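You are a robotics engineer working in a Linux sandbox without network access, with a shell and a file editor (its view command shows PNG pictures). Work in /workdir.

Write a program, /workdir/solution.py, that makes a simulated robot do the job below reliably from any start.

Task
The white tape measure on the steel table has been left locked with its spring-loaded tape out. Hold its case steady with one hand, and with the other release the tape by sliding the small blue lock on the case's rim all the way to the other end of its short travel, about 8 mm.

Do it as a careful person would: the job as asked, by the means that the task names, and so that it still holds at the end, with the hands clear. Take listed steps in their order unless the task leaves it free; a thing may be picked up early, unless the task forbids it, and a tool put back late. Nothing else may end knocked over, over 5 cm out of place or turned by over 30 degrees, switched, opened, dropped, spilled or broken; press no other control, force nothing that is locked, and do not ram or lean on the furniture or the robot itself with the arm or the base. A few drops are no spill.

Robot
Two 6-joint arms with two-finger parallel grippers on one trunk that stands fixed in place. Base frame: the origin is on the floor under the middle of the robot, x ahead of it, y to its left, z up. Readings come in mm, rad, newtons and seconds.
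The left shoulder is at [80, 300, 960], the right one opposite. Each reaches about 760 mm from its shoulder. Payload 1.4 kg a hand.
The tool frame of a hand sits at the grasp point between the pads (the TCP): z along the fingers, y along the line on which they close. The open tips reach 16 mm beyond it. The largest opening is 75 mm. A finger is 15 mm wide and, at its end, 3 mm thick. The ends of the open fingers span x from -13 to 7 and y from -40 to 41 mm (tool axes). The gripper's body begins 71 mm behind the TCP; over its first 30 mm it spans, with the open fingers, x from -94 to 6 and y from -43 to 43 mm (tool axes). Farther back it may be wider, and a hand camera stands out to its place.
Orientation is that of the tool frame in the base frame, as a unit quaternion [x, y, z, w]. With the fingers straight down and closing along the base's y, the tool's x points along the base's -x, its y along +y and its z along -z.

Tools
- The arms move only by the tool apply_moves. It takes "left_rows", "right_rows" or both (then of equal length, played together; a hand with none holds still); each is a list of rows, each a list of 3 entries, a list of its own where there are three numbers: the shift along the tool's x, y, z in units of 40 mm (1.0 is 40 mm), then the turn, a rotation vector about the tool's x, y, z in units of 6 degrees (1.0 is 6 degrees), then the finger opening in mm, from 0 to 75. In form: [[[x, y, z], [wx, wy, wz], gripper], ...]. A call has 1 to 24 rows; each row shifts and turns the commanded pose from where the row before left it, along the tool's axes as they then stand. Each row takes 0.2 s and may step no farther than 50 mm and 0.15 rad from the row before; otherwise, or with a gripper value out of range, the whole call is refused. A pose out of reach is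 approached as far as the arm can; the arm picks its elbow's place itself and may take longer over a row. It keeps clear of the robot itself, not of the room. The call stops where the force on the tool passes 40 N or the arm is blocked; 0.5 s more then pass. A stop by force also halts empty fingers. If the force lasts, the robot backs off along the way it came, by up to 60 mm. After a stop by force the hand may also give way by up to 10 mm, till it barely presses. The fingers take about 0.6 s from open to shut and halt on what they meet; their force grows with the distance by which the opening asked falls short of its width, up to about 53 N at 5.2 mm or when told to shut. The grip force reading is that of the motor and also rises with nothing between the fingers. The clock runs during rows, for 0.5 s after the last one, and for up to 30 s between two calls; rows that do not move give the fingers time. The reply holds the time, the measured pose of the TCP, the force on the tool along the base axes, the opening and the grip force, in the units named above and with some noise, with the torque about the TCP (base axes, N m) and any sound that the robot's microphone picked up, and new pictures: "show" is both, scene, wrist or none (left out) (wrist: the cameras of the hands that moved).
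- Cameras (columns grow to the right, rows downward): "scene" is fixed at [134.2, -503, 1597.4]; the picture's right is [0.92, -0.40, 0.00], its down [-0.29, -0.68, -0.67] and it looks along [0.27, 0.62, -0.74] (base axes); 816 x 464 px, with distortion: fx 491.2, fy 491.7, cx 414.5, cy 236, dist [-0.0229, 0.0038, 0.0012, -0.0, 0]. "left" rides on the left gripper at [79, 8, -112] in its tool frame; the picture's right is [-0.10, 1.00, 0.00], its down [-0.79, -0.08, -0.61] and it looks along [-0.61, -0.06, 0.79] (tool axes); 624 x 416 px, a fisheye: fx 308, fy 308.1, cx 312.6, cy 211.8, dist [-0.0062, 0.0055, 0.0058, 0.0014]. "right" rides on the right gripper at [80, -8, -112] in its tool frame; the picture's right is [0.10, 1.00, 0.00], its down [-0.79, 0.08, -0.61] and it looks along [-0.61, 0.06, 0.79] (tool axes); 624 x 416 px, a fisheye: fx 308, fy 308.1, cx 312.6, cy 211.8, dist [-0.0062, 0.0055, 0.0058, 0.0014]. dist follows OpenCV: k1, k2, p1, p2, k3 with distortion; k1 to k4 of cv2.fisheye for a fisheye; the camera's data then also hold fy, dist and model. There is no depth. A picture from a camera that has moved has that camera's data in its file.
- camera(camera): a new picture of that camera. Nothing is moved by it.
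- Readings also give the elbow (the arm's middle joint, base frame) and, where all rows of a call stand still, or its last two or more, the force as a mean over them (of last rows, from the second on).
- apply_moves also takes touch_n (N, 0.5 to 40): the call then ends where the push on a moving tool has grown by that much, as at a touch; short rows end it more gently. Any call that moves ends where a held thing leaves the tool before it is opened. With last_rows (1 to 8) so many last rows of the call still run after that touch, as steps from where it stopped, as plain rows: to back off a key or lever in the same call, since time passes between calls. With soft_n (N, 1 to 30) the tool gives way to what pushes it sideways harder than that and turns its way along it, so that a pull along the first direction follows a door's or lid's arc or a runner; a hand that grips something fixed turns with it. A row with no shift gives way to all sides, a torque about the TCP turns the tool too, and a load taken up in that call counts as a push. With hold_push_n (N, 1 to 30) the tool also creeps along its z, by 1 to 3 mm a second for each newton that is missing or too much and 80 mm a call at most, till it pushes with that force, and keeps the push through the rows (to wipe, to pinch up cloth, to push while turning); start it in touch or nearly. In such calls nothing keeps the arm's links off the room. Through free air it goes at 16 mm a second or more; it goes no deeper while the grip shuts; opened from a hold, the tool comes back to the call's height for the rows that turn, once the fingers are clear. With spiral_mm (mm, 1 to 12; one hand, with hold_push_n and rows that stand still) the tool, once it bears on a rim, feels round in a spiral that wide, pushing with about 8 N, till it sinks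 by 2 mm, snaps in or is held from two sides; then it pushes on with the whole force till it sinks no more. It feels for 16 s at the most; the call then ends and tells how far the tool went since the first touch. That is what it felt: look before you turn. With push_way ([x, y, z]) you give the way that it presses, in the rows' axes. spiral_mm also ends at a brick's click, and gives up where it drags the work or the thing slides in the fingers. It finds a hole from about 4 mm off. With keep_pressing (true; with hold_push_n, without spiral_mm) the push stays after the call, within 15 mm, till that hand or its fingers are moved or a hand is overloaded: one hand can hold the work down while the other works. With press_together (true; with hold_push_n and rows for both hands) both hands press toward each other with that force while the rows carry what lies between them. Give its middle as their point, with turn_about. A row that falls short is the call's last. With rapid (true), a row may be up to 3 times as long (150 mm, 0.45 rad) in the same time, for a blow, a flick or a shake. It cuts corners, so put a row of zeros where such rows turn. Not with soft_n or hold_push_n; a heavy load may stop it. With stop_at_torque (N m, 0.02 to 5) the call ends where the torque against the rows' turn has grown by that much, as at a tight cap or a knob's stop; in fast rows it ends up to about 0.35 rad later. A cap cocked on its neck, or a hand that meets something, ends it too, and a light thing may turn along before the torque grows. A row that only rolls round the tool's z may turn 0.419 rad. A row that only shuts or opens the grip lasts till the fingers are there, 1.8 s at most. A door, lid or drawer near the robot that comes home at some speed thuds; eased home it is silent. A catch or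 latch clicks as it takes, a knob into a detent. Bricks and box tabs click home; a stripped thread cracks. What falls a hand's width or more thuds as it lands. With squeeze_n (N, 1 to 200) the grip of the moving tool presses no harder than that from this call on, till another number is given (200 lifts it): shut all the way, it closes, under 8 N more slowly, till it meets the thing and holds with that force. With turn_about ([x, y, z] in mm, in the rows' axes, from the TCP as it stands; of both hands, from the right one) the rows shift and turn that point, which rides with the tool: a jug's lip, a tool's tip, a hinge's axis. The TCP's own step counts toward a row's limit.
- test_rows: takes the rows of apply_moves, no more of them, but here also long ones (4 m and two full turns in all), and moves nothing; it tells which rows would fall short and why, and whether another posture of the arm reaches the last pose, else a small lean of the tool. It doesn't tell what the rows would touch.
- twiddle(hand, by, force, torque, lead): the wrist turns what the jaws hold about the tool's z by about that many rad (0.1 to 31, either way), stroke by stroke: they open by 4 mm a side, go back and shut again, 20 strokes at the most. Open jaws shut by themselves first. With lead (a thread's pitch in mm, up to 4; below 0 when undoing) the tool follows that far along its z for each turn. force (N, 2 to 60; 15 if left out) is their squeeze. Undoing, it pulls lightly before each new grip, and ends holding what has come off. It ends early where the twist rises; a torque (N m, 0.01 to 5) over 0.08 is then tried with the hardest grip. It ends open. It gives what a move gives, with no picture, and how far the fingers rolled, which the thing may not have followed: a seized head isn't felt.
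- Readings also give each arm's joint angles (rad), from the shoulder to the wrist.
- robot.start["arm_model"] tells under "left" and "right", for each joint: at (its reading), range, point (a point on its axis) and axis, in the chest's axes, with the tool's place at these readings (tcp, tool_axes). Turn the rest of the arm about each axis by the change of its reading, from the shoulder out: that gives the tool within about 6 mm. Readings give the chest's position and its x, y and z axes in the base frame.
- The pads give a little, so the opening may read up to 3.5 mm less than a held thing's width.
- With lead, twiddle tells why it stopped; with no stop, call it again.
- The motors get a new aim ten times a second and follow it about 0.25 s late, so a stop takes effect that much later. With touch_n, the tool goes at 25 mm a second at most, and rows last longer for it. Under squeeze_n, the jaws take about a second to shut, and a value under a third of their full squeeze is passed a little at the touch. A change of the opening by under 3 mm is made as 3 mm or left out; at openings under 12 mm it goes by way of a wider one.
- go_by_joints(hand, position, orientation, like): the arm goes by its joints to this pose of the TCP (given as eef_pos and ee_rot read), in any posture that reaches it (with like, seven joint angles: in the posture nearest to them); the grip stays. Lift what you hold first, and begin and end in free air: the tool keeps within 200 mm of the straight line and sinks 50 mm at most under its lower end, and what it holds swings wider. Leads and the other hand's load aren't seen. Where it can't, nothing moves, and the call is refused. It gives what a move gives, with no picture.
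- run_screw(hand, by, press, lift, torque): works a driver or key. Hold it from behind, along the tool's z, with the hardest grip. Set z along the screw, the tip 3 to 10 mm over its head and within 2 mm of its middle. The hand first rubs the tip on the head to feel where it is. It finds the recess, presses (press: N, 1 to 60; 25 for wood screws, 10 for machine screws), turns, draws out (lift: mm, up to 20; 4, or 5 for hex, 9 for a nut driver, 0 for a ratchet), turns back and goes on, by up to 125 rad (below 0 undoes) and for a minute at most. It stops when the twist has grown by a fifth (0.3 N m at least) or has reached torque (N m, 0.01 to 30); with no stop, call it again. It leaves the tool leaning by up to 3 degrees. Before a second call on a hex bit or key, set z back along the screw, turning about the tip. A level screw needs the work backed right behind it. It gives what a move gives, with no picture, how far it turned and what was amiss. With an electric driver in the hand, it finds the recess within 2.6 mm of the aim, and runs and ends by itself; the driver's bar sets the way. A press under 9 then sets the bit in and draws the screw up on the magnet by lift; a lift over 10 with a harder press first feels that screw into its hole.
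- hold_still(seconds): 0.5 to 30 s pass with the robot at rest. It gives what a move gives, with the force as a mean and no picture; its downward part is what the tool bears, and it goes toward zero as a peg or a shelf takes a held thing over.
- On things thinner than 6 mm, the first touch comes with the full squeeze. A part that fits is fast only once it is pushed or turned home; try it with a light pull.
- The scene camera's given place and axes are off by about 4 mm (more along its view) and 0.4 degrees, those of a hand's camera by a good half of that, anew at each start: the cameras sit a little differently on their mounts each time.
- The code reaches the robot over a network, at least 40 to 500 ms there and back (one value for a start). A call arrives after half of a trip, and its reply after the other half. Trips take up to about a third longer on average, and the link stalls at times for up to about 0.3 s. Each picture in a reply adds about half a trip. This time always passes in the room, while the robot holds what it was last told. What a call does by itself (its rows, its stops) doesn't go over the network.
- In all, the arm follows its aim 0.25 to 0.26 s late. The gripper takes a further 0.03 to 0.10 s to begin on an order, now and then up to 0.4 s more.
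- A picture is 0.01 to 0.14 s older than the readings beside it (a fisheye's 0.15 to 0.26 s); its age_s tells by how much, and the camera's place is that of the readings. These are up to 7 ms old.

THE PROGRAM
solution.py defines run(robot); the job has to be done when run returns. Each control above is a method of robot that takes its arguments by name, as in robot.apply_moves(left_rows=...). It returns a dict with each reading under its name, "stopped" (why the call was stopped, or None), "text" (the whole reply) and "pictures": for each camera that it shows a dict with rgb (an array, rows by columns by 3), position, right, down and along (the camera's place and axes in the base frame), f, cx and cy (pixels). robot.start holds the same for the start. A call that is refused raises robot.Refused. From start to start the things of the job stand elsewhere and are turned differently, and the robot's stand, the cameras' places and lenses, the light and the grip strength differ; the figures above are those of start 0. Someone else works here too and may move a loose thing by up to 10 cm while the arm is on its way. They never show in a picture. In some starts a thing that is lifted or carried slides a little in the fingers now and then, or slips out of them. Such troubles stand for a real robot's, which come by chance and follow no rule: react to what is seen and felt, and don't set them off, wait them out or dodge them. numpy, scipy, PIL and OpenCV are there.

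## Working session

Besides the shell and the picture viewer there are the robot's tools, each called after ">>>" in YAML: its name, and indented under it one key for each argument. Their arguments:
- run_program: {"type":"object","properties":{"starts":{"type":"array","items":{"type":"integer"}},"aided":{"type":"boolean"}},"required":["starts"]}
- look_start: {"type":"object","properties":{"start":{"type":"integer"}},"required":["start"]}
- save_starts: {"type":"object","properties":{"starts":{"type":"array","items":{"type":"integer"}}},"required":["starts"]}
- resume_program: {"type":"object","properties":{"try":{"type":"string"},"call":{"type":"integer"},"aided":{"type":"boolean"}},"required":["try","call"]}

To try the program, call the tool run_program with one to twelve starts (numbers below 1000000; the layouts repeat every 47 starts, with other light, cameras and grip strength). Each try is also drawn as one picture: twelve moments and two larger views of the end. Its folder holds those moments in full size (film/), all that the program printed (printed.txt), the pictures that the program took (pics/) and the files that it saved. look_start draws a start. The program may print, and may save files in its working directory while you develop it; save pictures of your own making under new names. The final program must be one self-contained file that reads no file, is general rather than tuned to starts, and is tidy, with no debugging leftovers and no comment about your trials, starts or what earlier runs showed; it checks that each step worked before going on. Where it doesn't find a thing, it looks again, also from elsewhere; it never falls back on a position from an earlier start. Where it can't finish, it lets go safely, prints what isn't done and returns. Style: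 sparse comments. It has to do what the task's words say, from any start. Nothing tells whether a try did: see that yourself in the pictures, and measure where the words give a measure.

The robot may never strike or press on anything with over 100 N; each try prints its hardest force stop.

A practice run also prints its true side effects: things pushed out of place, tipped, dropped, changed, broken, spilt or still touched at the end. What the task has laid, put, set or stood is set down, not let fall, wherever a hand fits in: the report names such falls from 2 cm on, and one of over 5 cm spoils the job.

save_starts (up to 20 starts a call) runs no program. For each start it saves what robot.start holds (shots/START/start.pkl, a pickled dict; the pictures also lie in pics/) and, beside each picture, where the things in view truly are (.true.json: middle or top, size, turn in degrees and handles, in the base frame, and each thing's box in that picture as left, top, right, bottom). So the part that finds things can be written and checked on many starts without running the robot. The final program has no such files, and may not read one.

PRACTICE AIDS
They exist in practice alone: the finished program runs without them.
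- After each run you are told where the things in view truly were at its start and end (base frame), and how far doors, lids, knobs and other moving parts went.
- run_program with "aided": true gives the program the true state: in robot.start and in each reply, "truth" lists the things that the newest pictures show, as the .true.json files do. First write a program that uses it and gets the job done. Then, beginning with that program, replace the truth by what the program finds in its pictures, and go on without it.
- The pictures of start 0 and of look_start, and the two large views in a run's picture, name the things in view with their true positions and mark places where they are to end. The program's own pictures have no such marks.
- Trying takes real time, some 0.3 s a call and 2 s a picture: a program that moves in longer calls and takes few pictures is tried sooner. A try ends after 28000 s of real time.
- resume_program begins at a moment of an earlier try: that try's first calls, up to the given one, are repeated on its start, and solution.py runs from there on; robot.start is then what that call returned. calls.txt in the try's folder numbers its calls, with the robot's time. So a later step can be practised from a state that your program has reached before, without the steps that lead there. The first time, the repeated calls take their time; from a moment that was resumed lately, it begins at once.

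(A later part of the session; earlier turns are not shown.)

>>> run_program:
  starts: [255,241,100,53,147,187,140,93]
  aided: true

```text
start 255: the program ran to its end; ended at 284 s after 275 calls; force stops 0; side effects: none; picture: runs/037_start255/film.png
truly, at the start (base frame, mm): second tape measure middle [609.0, 156.0, 885.0], turned 99.0 degrees; second tape lock slider middle [565.0, 163.0, 885.0], slid to 8.0 (shut 0.0, open 8.0); second tape hook middle [625.0, 273.0, 885.0], slid to 90.5 (shut 0.0, open 275.0); second fourth tape length middle [633.0, 207.0, 885.0], slid to 35.5 (shut 0.0, open 220.0)
truly, at the end (base frame, mm): second tape measure middle [609.0, 155.0, 885.0], turned 100.0 degrees; second tape lock slider middle [567.0, 154.0, 885.0], slid to 0.0 (shut 0.0, open 8.0); second tape hook middle [639.0, 183.0, 885.0], slid to -0.0 (shut 0.0, open 275.0)
truly, parts that move: second tape lock slider slides from 0 (shut) to 8 (open) mm: 8 at the start, -0 to 8 on the way, 0 at the end; second tape hook slides from 0 (shut) to 275 (open) mm: 90.5 at the start, -0 to 90.5 on the way, -0 at the end; second fourth tape length slides from 0 (shut) to 220 (open) mm: 35.5 at the start, -0 to 35.5 on the way, -0 at the end
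N7 looks 16 miss [-1.0, 0.7, -0.2] w25/26: 6>1.1 7>1.7 STOP(the held thing l) !the right arm was held up: stopped in r L=2.5 N7 looks 41 miss [-0.1, -1.2, -0.1] w23/24: 6>0.8 7>1.6 8>2.4 8>2.5 L=0.5 The lock is at the other end of its travel.

start 241: the program ran to its end; ended at 206 s after 183 calls; force stops 0; side effects: none; picture: runs/037_start241/film.png
truly, at the start (base frame, mm): second tape measure middle [627.0, -58.0, 885.0], turned 6.0 degrees; second tape lock slider middle [637.0, -15.0, 885.0], slid to 8.0 (shut 0.0, open 8.0); second fourth tape length middle [677.0, -85.0, 885.0], slid to 35.5 (shut 0.0, open 220.0); second tape hook middle [743.0, -81.0, 885.0], slid to 90.5 (shut 0.0, open 275.0)
truly, at the end (base frame, mm): second tape measure middle [627.0, -58.0, 885.0], turned 6.0 degrees; second tape lock slider middle [628.0, -15.0, 885.0], slid to 0.0 (shut 0.0, open 8.0); second tape hook middle [653.0, -90.0, 885.0], slid to -0.0 (shut 0.0, open 275.0)
truly, parts that move: second tape lock slider slides from 0 (shut) to 8 (open) mm: 8 at the start, -0 to 8 on the way, 0 at the end; second fourth tape length slides from 0 (shut) to 220 (open) mm: 35.5 at the start, -0 to 35.5 on the way, -0 at the end; second tape hook slides from 0 (shut) to 275 (open) mm: 90.5 at the start, -0 to 90.5 on the way, -0 at the end
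N9 looks 20 miss [0.4, -0.5, -0.7] w29/28: 7>1.5 7>1.6 8>2.7 8>3.6 8>4.7 8>4.9 9>7.1 9>8.0 9>8.0 L=0.0 The lock is at the other end of its travel.

start 100: the program ran to its end; ended at 166 s after 172 calls; force stops 0; side effects: none; picture: runs/037_start100/film.png
truly, at the start (base frame, mm): second tape measure middle [627.0, -58.0, 885.0], turned 6.0 degrees; second tape lock slider middle [637.0, -15.0, 885.0], slid to 8.0 (shut 0.0, open 8.0); second fourth tape length middle [677.0, -85.0, 885.0], slid to 35.5 (shut 0.0, open 220.0); second tape hook middle [743.0, -81.0, 885.0], slid to 90.5 (shut 0.0, open 275.0)
truly, at the end (base frame, mm): second tape measure middle [627.0, -58.0, 885.0], turned 7.0 degrees; second tape lock slider middle [628.0, -15.0, 885.0], slid to 0.0 (shut 0.0, open 8.0); second tape hook middle [653.0, -89.0, 885.0], slid to -0.0 (shut 0.0, open 275.0)
truly, parts that move: second tape lock slider slides from 0 (shut) to 8 (open) mm: 8 at the start, -0 to 8 on the way, 0 at the end; second fourth tape length slides from 0 (shut) to 220 (open) mm: 35.5 at the start, -0 to 35.5 on the way, -0 at the end; second tape hook slides from 0 (shut) to 275 (open) mm: 90.5 at the start, -0 to 90.5 on the way, -0 at the end
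N9 looks 18 miss [0.3, -0.7, -0.6] w29/28: 8>1.6 8>1.8 9>2.5 10>5.2 10>6.9 10>8.0 10>8.0 L=0.0 The lock is at the other end of its travel.

start 53: the program ran to its end; ended at 187 s after 165 calls; force stops 0; side effects: none; picture: runs/037_start53/film.png
truly, at the start (base frame, mm): second tape measure middle [627.0, -58.0, 885.0], turned 6.0 degrees; second tape lock slider middle [637.0, -15.0, 885.0], slid to 8.0 (shut 0.0, open 8.0); second fourth tape length middle [677.0, -85.0, 885.0], slid to 35.5 (shut 0.0, open 220.0); second tape hook middle [743.0, -81.0, 885.0], slid to 90.5 (shut 0.0, open 275.0)
truly, at the end (base frame, mm): second tape measure middle [626.0, -57.0, 885.0], turned 7.0 degrees; second tape lock slider middle [627.0, -15.0, 885.0], slid to 0.0 (shut 0.0, open 8.0); second tape hook middle [653.0, -89.0, 885.0], slid to -0.0 (shut 0.0, open 275.0)
truly, parts that move: second tape lock slider slides from 0 (shut) to 8 (open) mm: 8 at the start, -0 to 8 on the way, 0 at the end; second fourth tape length slides from 0 (shut) to 220 (open) mm: 35.5 at the start, -0 to 35.5 on the way, -0 at the end; second tape hook slides from 0 (shut) to 275 (open) mm: 90.5 at the start, -0 to 90.5 on the way, -0 at the end
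N9 looks 19 miss [-0.2, -1.0, 0.3] w29/28: 8>0.8 9>1.2 10>4.5 10>8.0 10>8.0 L=-0.5 The lock is at the other end of its travel.

start 147: the program ran to its end; ended at 180 s after 157 calls; force stops 0; side effects: none; picture: runs/037_start147/film.png
truly, at the start (base frame, mm): second tape measure middle [627.0, -58.0, 885.0], turned 6.0 degrees; second tape lock slider middle [637.0, -15.0, 885.0], slid to 8.0 (shut 0.0, open 8.0); second fourth tape length middle [677.0, -85.0, 885.0], slid to 35.5 (shut 0.0, open 220.0); second tape hook middle [743.0, -81.0, 885.0], slid to 90.5 (shut 0.0, open 275.0)
truly, at the end (base frame, mm): second tape measure middle [627.0, -58.0, 885.0], turned 6.0 degrees; second tape lock slider middle [629.0, -16.0, 885.0], slid to 0.0 (shut 0.0, open 8.0)
truly, parts that move: second tape lock slider slides from 0 (shut) to 8 (open) mm: 8 at the start, -0 to 8 on the way, 0 at the end; second fourth tape length slides from 0 (shut) to 220 (open) mm: 35.5 at the start, -0 to 35.5 on the way, -0 at the end; second tape hook slides from 0 (shut) to 275 (open) mm: 90.5 at the start, -0 to 90.5 on the way, -0 at the end
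N12 looks 18 miss [0.3, -0.4, -0.5] w29/28: 5>1.4 5>1.6 6>2.8 6>3.6 7>6.0 7>8.0 7>8.0 L=0.0 The lock is at the other end of its travel.

start 187: the program ran to its end; ended at 169 s after 169 calls; force stops 0; side effects: none; picture: runs/037_start187/film.png
truly, at the start (base frame, mm): second tape measure middle [651.0, -93.0, 885.0], turned 97.0 degrees; second tape lock slider middle [608.0, -84.0, 885.0], slid to 8.0 (shut 0.0, open 8.0); second fourth tape length middle [677.0, -43.0, 885.0], slid to 35.5 (shut 0.0, open 220.0); second tape hook middle [671.0, 23.0, 885.0], slid to 90.5 (shut 0.0, open 275.0)
truly, at the end (base frame, mm): second tape measure middle [650.0, -93.0, 885.0], turned 100.0 degrees; second tape lock slider middle [608.0, -94.0, 885.0], slid to 0.0 (shut 0.0, open 8.0); second tape hook middle [680.0, -65.0, 885.0], slid to -0.0 (shut 0.0, open 275.0)
truly, parts that move: second tape lock slider slides from 0 (shut) to 8 (open) mm: 8 at the start, -0 to 8 on the way, 0 at the end; second fourth tape length slides from 0 (shut) to 220 (open) mm: 35.5 at the start, -0 to 35.5 on the way, -0 at the end; second tape hook slides from 0 (shut) to 275 (open) mm: 90.5 at the start, -0 to 90.5 on the way, -0 at the end
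N9 looks 17 miss [-1.0, 0.6, -2.5] w21/23: 6>0.9 7>2.2 7>3.2 7>3.6 8>5.8 8>7.0 8>8.0 8>8.0 9>8.0 L=0.25 The lock is at the other end of its travel.

start 140: the program ran to its end; ended at 219 s after 151 calls; force stops 0; side effects: none; picture: runs/037_start140/film.png
truly, at the start (base frame, mm): second tape measure middle [651.0, -93.0, 885.0], turned 97.0 degrees; second tape lock slider middle [608.0, -84.0, 885.0], slid to 8.0 (shut 0.0, open 8.0); second fourth tape length middle [677.0, -43.0, 885.0], slid to 35.5 (shut 0.0, open 220.0); second tape hook middle [671.0, 23.0, 885.0], slid to 90.5 (shut 0.0, open 275.0)
truly, at the end (base frame, mm): second tape measure middle [650.0, -94.0, 885.0], turned 99.0 degrees; second tape lock slider middle [608.0, -94.0, 885.0], slid to 0.0 (shut 0.0, open 8.0); second tape hook middle [681.0, -66.0, 885.0], slid to -0.0 (shut 0.0, open 275.0)
truly, parts that move: second tape lock slider slides from 0 (shut) to 8 (open) mm: 8 at the start, -0 to 8 on the way, 0 at the end; second fourth tape length slides from 0 (shut) to 220 (open) mm: 35.5 at the start, -0 to 35.5 on the way, -0 at the end; second tape hook slides from 0 (shut) to 275 (open) mm: 90.5 at the start, -0 to 90.5 on the way, -0 at the end
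N9 looks 16 miss [0.2, 0.2, -2.4] w20/23: 4>0.9 5>1.7 5>2.1 6>3.8 6>5.3 6>7.6 6>8.0 7>8.0 L=0.25 The lock is at the other end of its travel.

start 93: the program ran to its end; ended at 184 s after 161 calls; force stops 0; side effects: none; picture: runs/037_start93/film.png
truly, at the start (base frame, mm): second tape measure middle [651.0, -93.0, 885.0], turned 97.0 degrees; second tape lock slider middle [608.0, -84.0, 885.0], slid to 8.0 (shut 0.0, open 8.0); second fourth tape length middle [677.0, -43.0, 885.0], slid to 35.5 (shut 0.0, open 220.0); second tape hook middle [671.0, 23.0, 885.0], slid to 90.5 (shut 0.0, open 275.0)
truly, at the end (base frame, mm): second tape measure middle [650.0, -93.0, 885.0], turned 99.0 degrees; second tape lock slider middle [608.0, -94.0, 885.0], slid to 0.0 (shut 0.0, open 8.0); second tape hook middle [681.0, -66.0, 885.0], slid to -0.0 (shut 0.0, open 275.0)
truly, parts that move: second tape lock slider slides from 0 (shut) to 8 (open) mm: 8 at the start, -0 to 8 on the way, 0 at the end; second fourth tape length slides from 0 (shut) to 220 (open) mm: 35.5 at the start, -0 to 35.5 on the way, -0 at the end; second tape hook slides from 0 (shut) to 275 (open) mm: 90.5 at the start, -0 to 90.5 on the way, -0 at the end
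N9 looks 16 miss [0.4, 0.8, -2.3] w20/23: 4>0.9 5>1.5 6>2.4 6>2.2 7>3.3 7>4.2 7>5.7 7>7.6 7>8.0 8>8.0 L=-0.25 The lock is at the other end of its travel.
```

```bash
cd /workdir && cat mk.sh && cp -r src src_v9 && ./mk.sh final && awk 'length>120' solution.py | head && wc solution.py && grep -n -i "truth\|debug\|open(\|pickle\|start [0-9]\|layout" solution.py | head -20
```

```text
#!/bin/bash
cd /workdir; if [ "$1" = final ]; then cat src/[a-e]_*.py | grep -v 'self\.note(' > solution.py; else cat src/[a-e]_*.py dev.py > solution.py; fi; python3 -c "import solution"
 1122  7383 53646 solution.py
```

```bash
cd /workdir && sed -n 1,400p solution.py
```

```text
"""Release a tape measure: one hand presses the case to the table, the other slides its lock.

Case axes: x along the tape, y toward the lock, z up, from the middle of the case.
"""
from contextlib import suppress
from types import SimpleNamespace

import cv2
import numpy as np
from scipy.spatial.transform import Rotation as Rot

UP = np.array([0, 0, 1.])
TABLE_Z = 865.


class Setback(Exception):
    """A step did not work out; the hands let go and the job is begun again."""


class Unreachable(Setback):
    """A move was left out because the arm can't make it."""


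def unit(v):
    v = np.asarray(v, float)
    return v / np.linalg.norm(v, axis=-1, keepdims=True)


def rotz(angle):
    return Rot.from_euler('z', angle).as_matrix()


def yaw_of(R):
    return np.arctan2(R[1, 0], R[0, 0])


def angle_between(A, B):
    return np.arccos(np.clip(((A * B).sum((-1, -2)) - 1) / 2, -1, 1))


def grid(*axes):
    return np.stack(np.meshgrid(*axes, indexing='ij'), -1).reshape(-1, len(axes))


def directions(azimuths, elevations):
    a, e = np.radians(grid(azimuths, elevations)).T
    return np.c_[np.cos(a) * np.cos(e), np.sin(a) * np.cos(e), np.sin(e)]


# Arms

SIDE = {'left': -1, 'right': 1}
JOINT_LOW = np.array([-2.583, -1.536, .035, -1.536, .035, -2.059])
JOINT_HIGH = np.array([3.019, 2.059, 3.054, 1.536, 3.107, 2.059])
STIFFNESS = np.array([80, 80, 80, 10, 10, 10.])  # N m / rad
FRICTION_LAG = np.array([.003, .012, .008, .006, .005, .003])  # rad
OFFSET, UPPER, FORE, WRIST, ELBOW_KINK = 20., 264., 252.24, 74., .2402
TOOL = np.array([44, 0, 166.3])
TIP = np.array([0, 0, 16.])
CAMERA = np.array([80, 0, -112.])


def shoulder(hand):
    return np.array([60, -300. * SIDE[hand], 960])


def inverse(hand, p, R, least_bend=0.):
    """Joint angles, and the reach to spare, for one or many tool poses."""
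    p, R, s = np.atleast_2d(p), R.reshape(-1, 3, 3), SIDE[hand]
    c = p - R @ TOOL - shoulder(hand)
    azimuth = np.arctan2(c[:, 1], c[:, 0])
    R = rotz(-azimuth[:, None]) @ R
    pitch = (np.arctan2(R[:, 0, 2], R[:, 2, 2]) + np.pi / 2) % (2 * np.pi) - np.pi / 2
    yaw = -np.arcsin(np.clip(R[:, 1, 2], -1, 1))
    roll = np.arctan2(R[:, 1, 0], R[:, 1, 1])
    out = np.hypot(c[:, 0], c[:, 1]) - WRIST * np.sin(pitch) - OFFSET
    high = c[:, 2] - WRIST * np.cos(pitch)
    span = np.hypot(out, high)
    bend = np.arccos(np.clip((span ** 2 - UPPER ** 2 - FORE ** 2) / (2 * UPPER * FORE), -1, np.cos(least_bend)))
    lean = np.arctan2(out, high) - np.arctan2(FORE * np.sin(bend), UPPER + FORE * np.cos(bend))
    elbow = bend + ELBOW_KINK
    q = np.c_[s * azimuth, lean, elbow, pitch - lean - elbow, np.pi / 2 + s * yaw, s * roll]
    return q, UPPER + FORE - span


def links(hand, q):
    """Elbow, wrist, the hand's root and the tool's axes."""
    s = SIDE[hand]
    out = np.c_[np.cos(s * q[:, 0]), np.sin(s * q[:, 0]), 0 * q[:, 0]]
    pitch = q[:, 1:4].sum(1)

    def along(angle):
        return out * np.sin(angle)[:, None] + UP * np.cos(angle)[:, None]

    elbow = shoulder(hand) + OFFSET * out + UPPER * along(q[:, 1])
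    wrist = elbow + FORE * along(q[:, 1] + q[:, 2] - ELBOW_KINK)
    R = Rot.from_euler('ZY', np.c_[s * q[:, 0], pitch]) * Rot.from_euler('XZ', s * (q[:, 4:] - [np.pi / 2, 0]))
    return elbow, wrist, wrist + WRIST * along(pitch), along(pitch - np.pi / 2), R.as_matrix()


def forward(hand, q):
    _, _, root, _, R = links(hand, np.atleast_2d(q))
    return root + R @ TOOL, R


def joint_room(q):
    return np.minimum(q - JOINT_LOW, JOINT_HIGH - q).min(-1)


def raised(hand, q, height):
    """The same posture swung up at the shoulder, which is always within reach."""
    q = np.array(np.atleast_2d(q))
    q[:, 1] -= height / (np.linalg.norm((forward(hand, q)[0] - shoulder(hand))[:, :2], axis=1) - OFFSET)
    return q


def give(hand, q, point, force):
    """How far each joint has to aim past q for a point of the tool to bear with this force."""
    def work(q):
        p, R = forward(hand, q)
        return ((p + (R * point[..., None, :]).sum(-1)) * force).sum(1)

    return np.stack([work(q + d) - work(q) for d in 1e-5 * np.eye(6)], 1) / 1e-2 / STIFFNESS


def most_give(force):
    """How far the command may lie from the tool, at a force this strong, before the arm counts as blocked."""
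    return np.where(force > 11.5, 92., 74.)


def bearable(hand, q, point, force):
    """How many times this force the arm can bring to bear."""
    moved = np.linalg.norm(forward(hand, q + give(hand, q, point, force))[0] - forward(hand, q)[0], axis=1)
    return most_give(most_give(np.inf) / moved * np.linalg.norm(force, axis=-1)) / moved


def finger_corners(near, far, opening=0.):
    """Corners of the two fingers between two distances from their tips: finger, corner, xyz."""
    corners = np.array([(x, y, 16 - d) for d in (near, far) for x in (7.5, -6 - .91 * d)
                        for y in (0, 3 + .178 * d + .25 * max(d - 30, 0))])
    corners = corners + np.multiply.outer(opening / 2, [[0, 1, 0]])
    return np.stack([corners * [1, -1, 1], corners], -3)


def body_balls(hand, q, opening):
    """Balls that cover the fingers (the first 16), the hand with its camera and the forearm."""
    fingers = ((0, 0, 10, 7), (-6, 0, -4, 13), (-7, 4, -24, 15), (-27, 4, -22, 14),
               (-7, 9, -46, 17), (-34, 9, -44, 17), (-60, 9, -50, 17), (-82, 9, -54, 16))
    balls = [(x, s * (opening / 2 + y), z, r) for s in (-1, 1) for x, y, z, r in fingers]
    balls += [(x, y, -78, 27) for x in (-74, -44, -14) for y in (-23, 23)]
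    balls += [(-44, 0, -112, 36), (-44, 0, -160, 38), (88, 0, -122, 26)] + [(x, 0, -124, 13) for x in (10, 35, 60)]
    balls = np.array(balls, float)
    elbow, wrist, root, ahead, R = links(hand, np.atleast_2d(q))
    arm = [root + 62 * ahead, (root + wrist) / 2] + [wrist + (elbow - wrist) * t for t in np.linspace(0, 1, 6)]
    on_hand = root[:, None] + np.einsum('nij,kj->nki', R, balls[:, :3] + TOOL)
    return np.concatenate([on_hand, np.stack(arm, 1)], 1), np.r_[balls[:, 3], [42] * len(arm)]


def gap(a, b):
    (A, ra), (B, rb) = a, b
    square = (A * A).sum(-1)[..., :, None] + (B * B).sum(-1)[..., None, :] - 2 * A @ B.swapaxes(-1, -2)
    return (np.sqrt(np.maximum(square, 0)) - ra[:, None] - rb).min((-1, -2))


# The tape measure

HALF = np.array([40.1, 38.05, 20.])
CORNERS = (((1, 1), 28.7), ((-1, 1), 19.2), ((-1, -1), 19.2), ((1, -1), 6.2))
FILLET = 4.
GYRATION = 30.
TAPE, TAPE_EXIT = np.array([[0, -32, -12], [140, -28, 12]]), np.array([40, -30, 0])
LABEL = np.array([23., 11.])
LOCK_AT, LOCK_HALF, TRAVEL = np.array([14., 42., 0.]), np.array([12., 3., 8.]), 8.


def case_extent(n):
    level = np.hypot(n[:, 0], n[:, 1])
    rim = np.max([n[:, :2] @ (sign * (HALF[:2] - r)) + (r - FILLET) * level for sign, r in CORNERS], 0)
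    return rim + (HALF[2] - FILLET) * abs(n[:, 2]) + FILLET


def lock_extent(n):
    return n @ LOCK_AT + abs(n) @ (LOCK_HALF - 1) + 1


# Seeing

class View:
    """A picture with its camera's place and axes in the base frame."""

    def __init__(self, picture):
        self.lens = picture
        self.rgb = picture['rgb'].astype(np.float32)
        self.eye = np.array(picture['position'], float)
        u, _, v = np.linalg.svd(np.c_[picture['right'], picture['down'], picture['along']])
        self.axes = u @ v
        self.hidden = np.zeros(self.rgb.shape[:2], np.uint8)

    def hide(self, corners):
        outline = cv2.convexHull(self.pixel(corners).round().astype(np.int32))
        cv2.fillConvexPoly(self.hidden, outline, 1)
        cv2.polylines(self.hidden, [outline], True, 1, 4)

    def pixel(self, points):
        x, y, z = np.moveaxis((points - self.eye) @ self.axes, -1, 0)
        lens, k = self.lens, self.lens['dist']
        if lens['model'] == 'fisheye':
            r = np.hypot(x, y) + 1e-9
            t = np.arctan2(r, z)
            s = t * np.polyval([*k[3::-1], 1], t * t) / r
            u, v = x * s, y * s
        else:
            x, y = x / np.maximum(z, 1), y / np.maximum(z, 1)
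            r2 = np.minimum(x * x + y * y, 3)
            s = np.polyval([k[4], k[1], k[0], 1], r2)
            u = x * s + 2 * k[2] * x * y + k[3] * (r2 + 2 * x * x)
            v = y * s + 2 * k[3] * x * y + k[2] * (r2 + 2 * y * y)
        return np.stack([u * lens['f'] + lens['cx'], v * lens['fy'] + lens['cy']], -1)

    def across(self, points, tangents, sides):
        """Pixels of edge points, the edges' direction there and their normals toward the given sides."""
        uv = self.pixel(points)
        along = unit(self.pixel(points + .3 * tangents) - uv)
        normal = along[:, ::-1] * [-1, 1]
        return uv, along, normal * np.sign(((self.pixel(points + .3 * sides) - uv) * normal).sum(1))[:, None]


def sample(image, uv):
    uv = np.clip(uv, -9, 9999).astype(np.float32)
    return cv2.remap(image, uv[..., 0], uv[..., 1], cv2.INTER_CUBIC)


def open_finger_edges(opening):
    rows = []
    for s in (-1, 1):
        y = s * (opening / 2 + .285)
        rows += [(6.3, y + s * (2.72 + .178 * d), 16 - d, 0, s * .178, -1, 0, s, 0) for d in np.linspace(1.5, 26, 14)]
        rows += [(-6 - .91 * d, y + s * .033 * d, 16 - d, -.91, 0, -1, 0, -s, 0) for d in np.linspace(2, 26, 14)]
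        rows += [(x, y, 16, 1, 0, 0, 0, -s, 0) for x in np.linspace(-4, 4.3, 5)]
        rows += [(6.3, y + s * t, 16, 0, 1, 0, 0, 0, 1) for t in (.95, 1.35, 1.75)]
    return np.split(np.array(rows), 3, axis=1)


def mount_error(view, p, R, opening):
    """How far a hand's camera sits from its stated place, found from the open fingers, and how surely."""
    points, tangents, sides = (v @ R.T for v in open_finger_edges(opening))
    points = points + p
    grey = cv2.GaussianBlur(view.rgb.mean(2), (0, 0), .7)
    normal = view.across(points, tangents, sides)[2]
    shifts = grid(np.arange(-8, 8.1, .5), np.arange(-8, 8.1, .5), np.arange(-10, 10.1, 1)) @ view.axes.T
    uv = view.pixel(points - shifts[:, None])
    step = np.log((sample(grey, uv + normal) + 15) / (sample(grey, uv - normal) + 15))
    shift = shifts[np.clip(np.maximum(step, -.4 * step), 0, .25).mean(1).argmax()]
    s = np.arange(-2.5, 2.51, .25)
    for _ in range(3):
        uv = view.pixel(points - shift)
        profile = sample(grey, uv[:, None] + normal[:, None] * s[:, None])
        slope = abs(profile[:, 4:] - profile[:, :-4])
        peak = np.maximum(slope - .6 * slope.max(1, keepdims=True), 0)
        offset = peak @ s[2:-2] / (peak.sum(1) + 1e-6)
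        good = (slope.argmax(1) % (len(s) - 5) > 0) & (slope.max(1) > 3)
        J = np.stack([((view.pixel(points - shift - .01 * e) - uv) * normal).sum(1) / .01 for e in np.eye(3)], 1)
        weight = good / (1 + (offset / .6) ** 2) ** 2
        shift = shift + np.linalg.solve(J.T @ (J * weight[:, None]) + .01 * np.eye(3), J.T @ (weight * offset))
    return R.T @ shift, (good & (abs(offset) < .7)).mean()


def rim_points():
    points, normals = [], []
    middles = [sign * (HALF[:2] - r) for sign, r in CORNERS]
    for i, (on_corner, on_side) in enumerate(((16, 10), (12, 11), (12, 18), (3, 14))):
        j = (i + 1) % 4
        a = (i + np.r_[(np.arange(on_corner) + .5) / on_corner, np.ones(on_side)]) * np.pi / 2
        t = np.r_[np.zeros(on_corner), (np.arange(on_side) + .5) / on_side][:, None]
        n = np.c_[np.cos(a), np.sin(a)]
        points.append((middles[i] + CORNERS[i][1] * n) * (1 - t) + (middles[j] + CORNERS[j][1] * n) * t)
        normals.append(n)
    return (np.pad(np.vstack(v), ((0, 0), (0, 1))) for v in (points, normals))


RIM, RIM_NORMAL = rim_points()
WHITE_POINTS = grid(np.linspace(-28, 28, 9), (-28, -22, -16, 17, 22, 27), [HALF[2]])
ON_LABEL, ON_OUTLINE, ON_BAND = range(3)


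def case_edges(eye):
    """Edge points seen from eye, their tangents, the way to their darker side, their kind and if they show."""
    parts = []
    for out, count in (((1, 0), 10), ((-1, 0), 10), ((0, 1), 20), ((0, -1), 20)):
        label, out = np.r_[LABEL, 0], np.array([*out, 0.])
        along = np.cross(UP, out)
        points = HALF[2] * UP + out * label + np.linspace(-1, 1, count)[:, None] * along * (label - 1.5)
        parts.append((points, along + 0 * points, -out + 0 * points, [ON_LABEL] * count, [True] * count))
    along = np.cross(UP, RIM_NORMAL)
    core = RIM - (FILLET + .5) * RIM_NORMAL + (HALF[2] - FILLET) * UP
    sight = unit(eye - core)
    facing = (sight * RIM_NORMAL).sum(1)
    out = unit(RIM_NORMAL * sight[:, 2:] - UP * facing[:, None])
    parts.append((core + FILLET * out, along, out, [ON_OUTLINE] * len(RIM), facing < -.05))
    for height, inset, least in ((9.2, .9, .1), (-7.75, .25, .2)):
        points = RIM + height * UP - inset * RIM_NORMAL
        facing = (unit(eye - points) * RIM_NORMAL).sum(1)
        parts.append((points, along, -np.sign(height) * UP + 0 * points, [ON_BAND] * len(RIM), facing > least))
    bearing = np.cross(eye, unit((RIM - eye) * [1, 1, 0]))[:, 2]
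    for i in (bearing.argmin(), bearing.argmax()):
        points = RIM[i] + .55 * RIM_NORMAL[i] + np.linspace(-6, 7, 7)[:, None] * UP
        low = np.hypot(*eye[:2]) > .7 * eye[2]
        parts.append((points, UP + 0 * points, -RIM_NORMAL[i] + 0 * points, [ON_BAND] * 7, [low] * 7))
    return [np.concatenate(x) for x in zip(*parts)]


def placed_edges(view, p, R):
    points, tangents, sides, kind, shows = case_edges(R.T @ (view.eye - p))
    return p + points @ R.T, tangents @ R.T, sides @ R.T, kind, shows


def trace_edges(view, p, R, reach):
    """Where the case's edges lie in the picture, within reach pixels of where this pose puts them."""
    points, tangents, sides, kind, shows = placed_edges(view, p, R)
    uv, along, normal = view.across(points, tangents, sides)
    s = np.arange(-reach - 3, reach + 3.01, .5)
    line = uv[:, None] + normal[:, None] * s[:, None]
    profile = sum(sample(view.rgb, line + k * along[:, None]) for k in (-1, 0, 1)) / 3
    top = view.pixel(p + WHITE_POINTS @ R.T)[None]
    bare = sample(view.hidden, top)[0] == 0
    white = np.percentile(sample(view.rgb, top)[0, bare | ~bare.any()], 80, axis=0) + 1
    profile = np.maximum(profile / white, .01)
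    level = (profile * np.array([[1, 0, 0], [1 / 3] * 3, [0, 0, 1]])[kind][:, None]).sum(-1)
    drop, s = (level[:, :-2] - level[:, 2:])[:, 5:-5], s[6:-6]
    light, dark = profile[:, 2:-10], profile[:, 10:-2]
    tint, cast = dark[..., 2] / dark[..., 0], light[..., 2] / light[..., 0]
    plain = abs(np.log(cast)) < .25
    fitting = np.choose(kind[:, None], [
        plain & (light.min(-1) > .35) & (tint > 1.1 * cast),
        plain & (light.min(-1) > .45),
        (tint < (.89 if reach > 4 else 1.05) * np.maximum(cast, 1)) & (dark.mean(-1) < .75)])
    score = np.where(fitting, drop, 0) * (1 - .3 * (s / (reach + 1)) ** 2)
    row, i = np.arange(len(uv)), np.clip(score.argmax(1), 1, len(s) - 2)
    a, b, c = drop[row, i - 1], drop[row, i], drop[row, i + 1]
    offset = s[i] + .5 * np.clip(.5 * (a - c) / np.minimum(a - 2 * b + c, -1e-6), -1, 1)
    found = uv + normal * offset[:, None]
    shows = shows & (uv > 3).all(1) & (uv < np.array(view.rgb.shape[1::-1]) - 4).all(1)
    shows &= ~sample(view.hidden, np.stack([uv, found])).any(0)
    return found, normal, kind, shows & (score[row, i] > .03) & (b >= a) & (b >= c)


def fit_case(view, guess, expected, doubt, reaches=(8, 6, 4, 3, 2, 2)):
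    """Refine a guess of the case's pose on its edges.

    doubt tells how far its axes may be off the expected ones (degrees about each) and its height off the guess (mm).
    """
    p, R, glow = guess.p, guess.R, .2

    def moved(x):
        return p + R @ x[3:6], R @ Rot.from_rotvec(x[:3]).as_matrix()

    def misfit(x):
        p1, R1 = moved(x)
        edge = ((uv - view.pixel(placed_edges(view, p1, R1)[0])) * normal).sum(1) - (glow + x[6]) * (kind != ON_BAND)
        off = np.r_[Rot.from_matrix(expected.T @ R1).as_rotvec(degrees=True), p1[2] - guess.p[2]]
        return np.r_[edge[good], off / doubt, (glow + x[6] - .2) / .4]

    for reach in reaches:
        uv, normal, kind, good = trace_edges(view, p, R, reach)
        if good.sum() < 20:
            return SimpleNamespace(p=p, R=R, edges=0, label=0)
        x, steps = np.zeros(7), np.array([1e-4] * 3 + [1e-2] * 4)
        error = misfit(x)
        J = np.stack([(misfit(d) - error) / h for d, h in zip(np.diag(steps), steps)], 1)
        for scale in np.maximum(.35 * reach * np.array([2, 2, 2, 1, 1, 1, 1, 1]), .5):
            rest = (error + J @ x)[:-5]
            weight = np.r_[np.where(kind[good] == ON_LABEL, 4, 2) / (1 + (rest / scale) ** 2) ** 2, np.ones(5)]
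            x = -np.linalg.solve(J.T @ (J * weight[:, None]) + 1e-6 * np.eye(7), J.T @ (weight * error))
        (p, R), glow = moved(x), glow + x[6]
    matched = kind[good][abs(misfit(np.zeros(7))[:-5]) < .9]
    return SimpleNamespace(p=p, R=R, edges=len(matched), label=int((matched == ON_LABEL).sum()))


def fit_both_ways(view, guess):
    """Fits of the case as guessed and turned round, which looks nearly the same."""
    ways = [SimpleNamespace(p=guess.p, R=guess.R @ rotz(turn)) for turn in (0, np.pi)]
    return [fit_case(view, way, way.R, (3, 3, 10, 10), (4, 3, 2, 2, 1.5)) for way in ways]


def search_case(view, p, R, half, turns, count=1):
    """Likely poses within half mm of this one in the plane of its top, turned by one of turns."""
    mm, border = 1.5, 40
    axis = np.arange(-half - border * mm, half + border * mm, mm)
    plane = grid(axis, axis, [HALF[2]]).reshape(len(axis), len(axis), 3)
    red = cv2.GaussianBlur(sample(view.rgb[..., 0], view.pixel(p + plane @ R.T)), (0, 0), 1.)
    slopes = np.array([cv2.Sobel(red, cv2.CV_32F, 0, 1), cv2.Sobel(red, cv2.CV_32F, 1, 0)]) / 8
    slopes /= np.sqrt((slopes ** 2).sum(0) + (.06 * red + 3) ** 2)
    points, _, sides, kind, _ = case_edges(1e4 * UP)
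    weight = np.array([1.5, 1, 0])[kind]
    scores = np.zeros((len(turns), *red.shape), np.float32)
    for score, turn in zip(scores, turns):
        cells = tuple(np.round(points @ rotz(turn).T / mm).astype(int).T[:2] + border)
        for slope, side in zip(slopes, rotz(turn) @ sides.T):
            kernel = np.zeros((2 * border + 1,) * 2, np.float32)
            np.add.at(kernel, cells, -side * weight / weight.sum())
```

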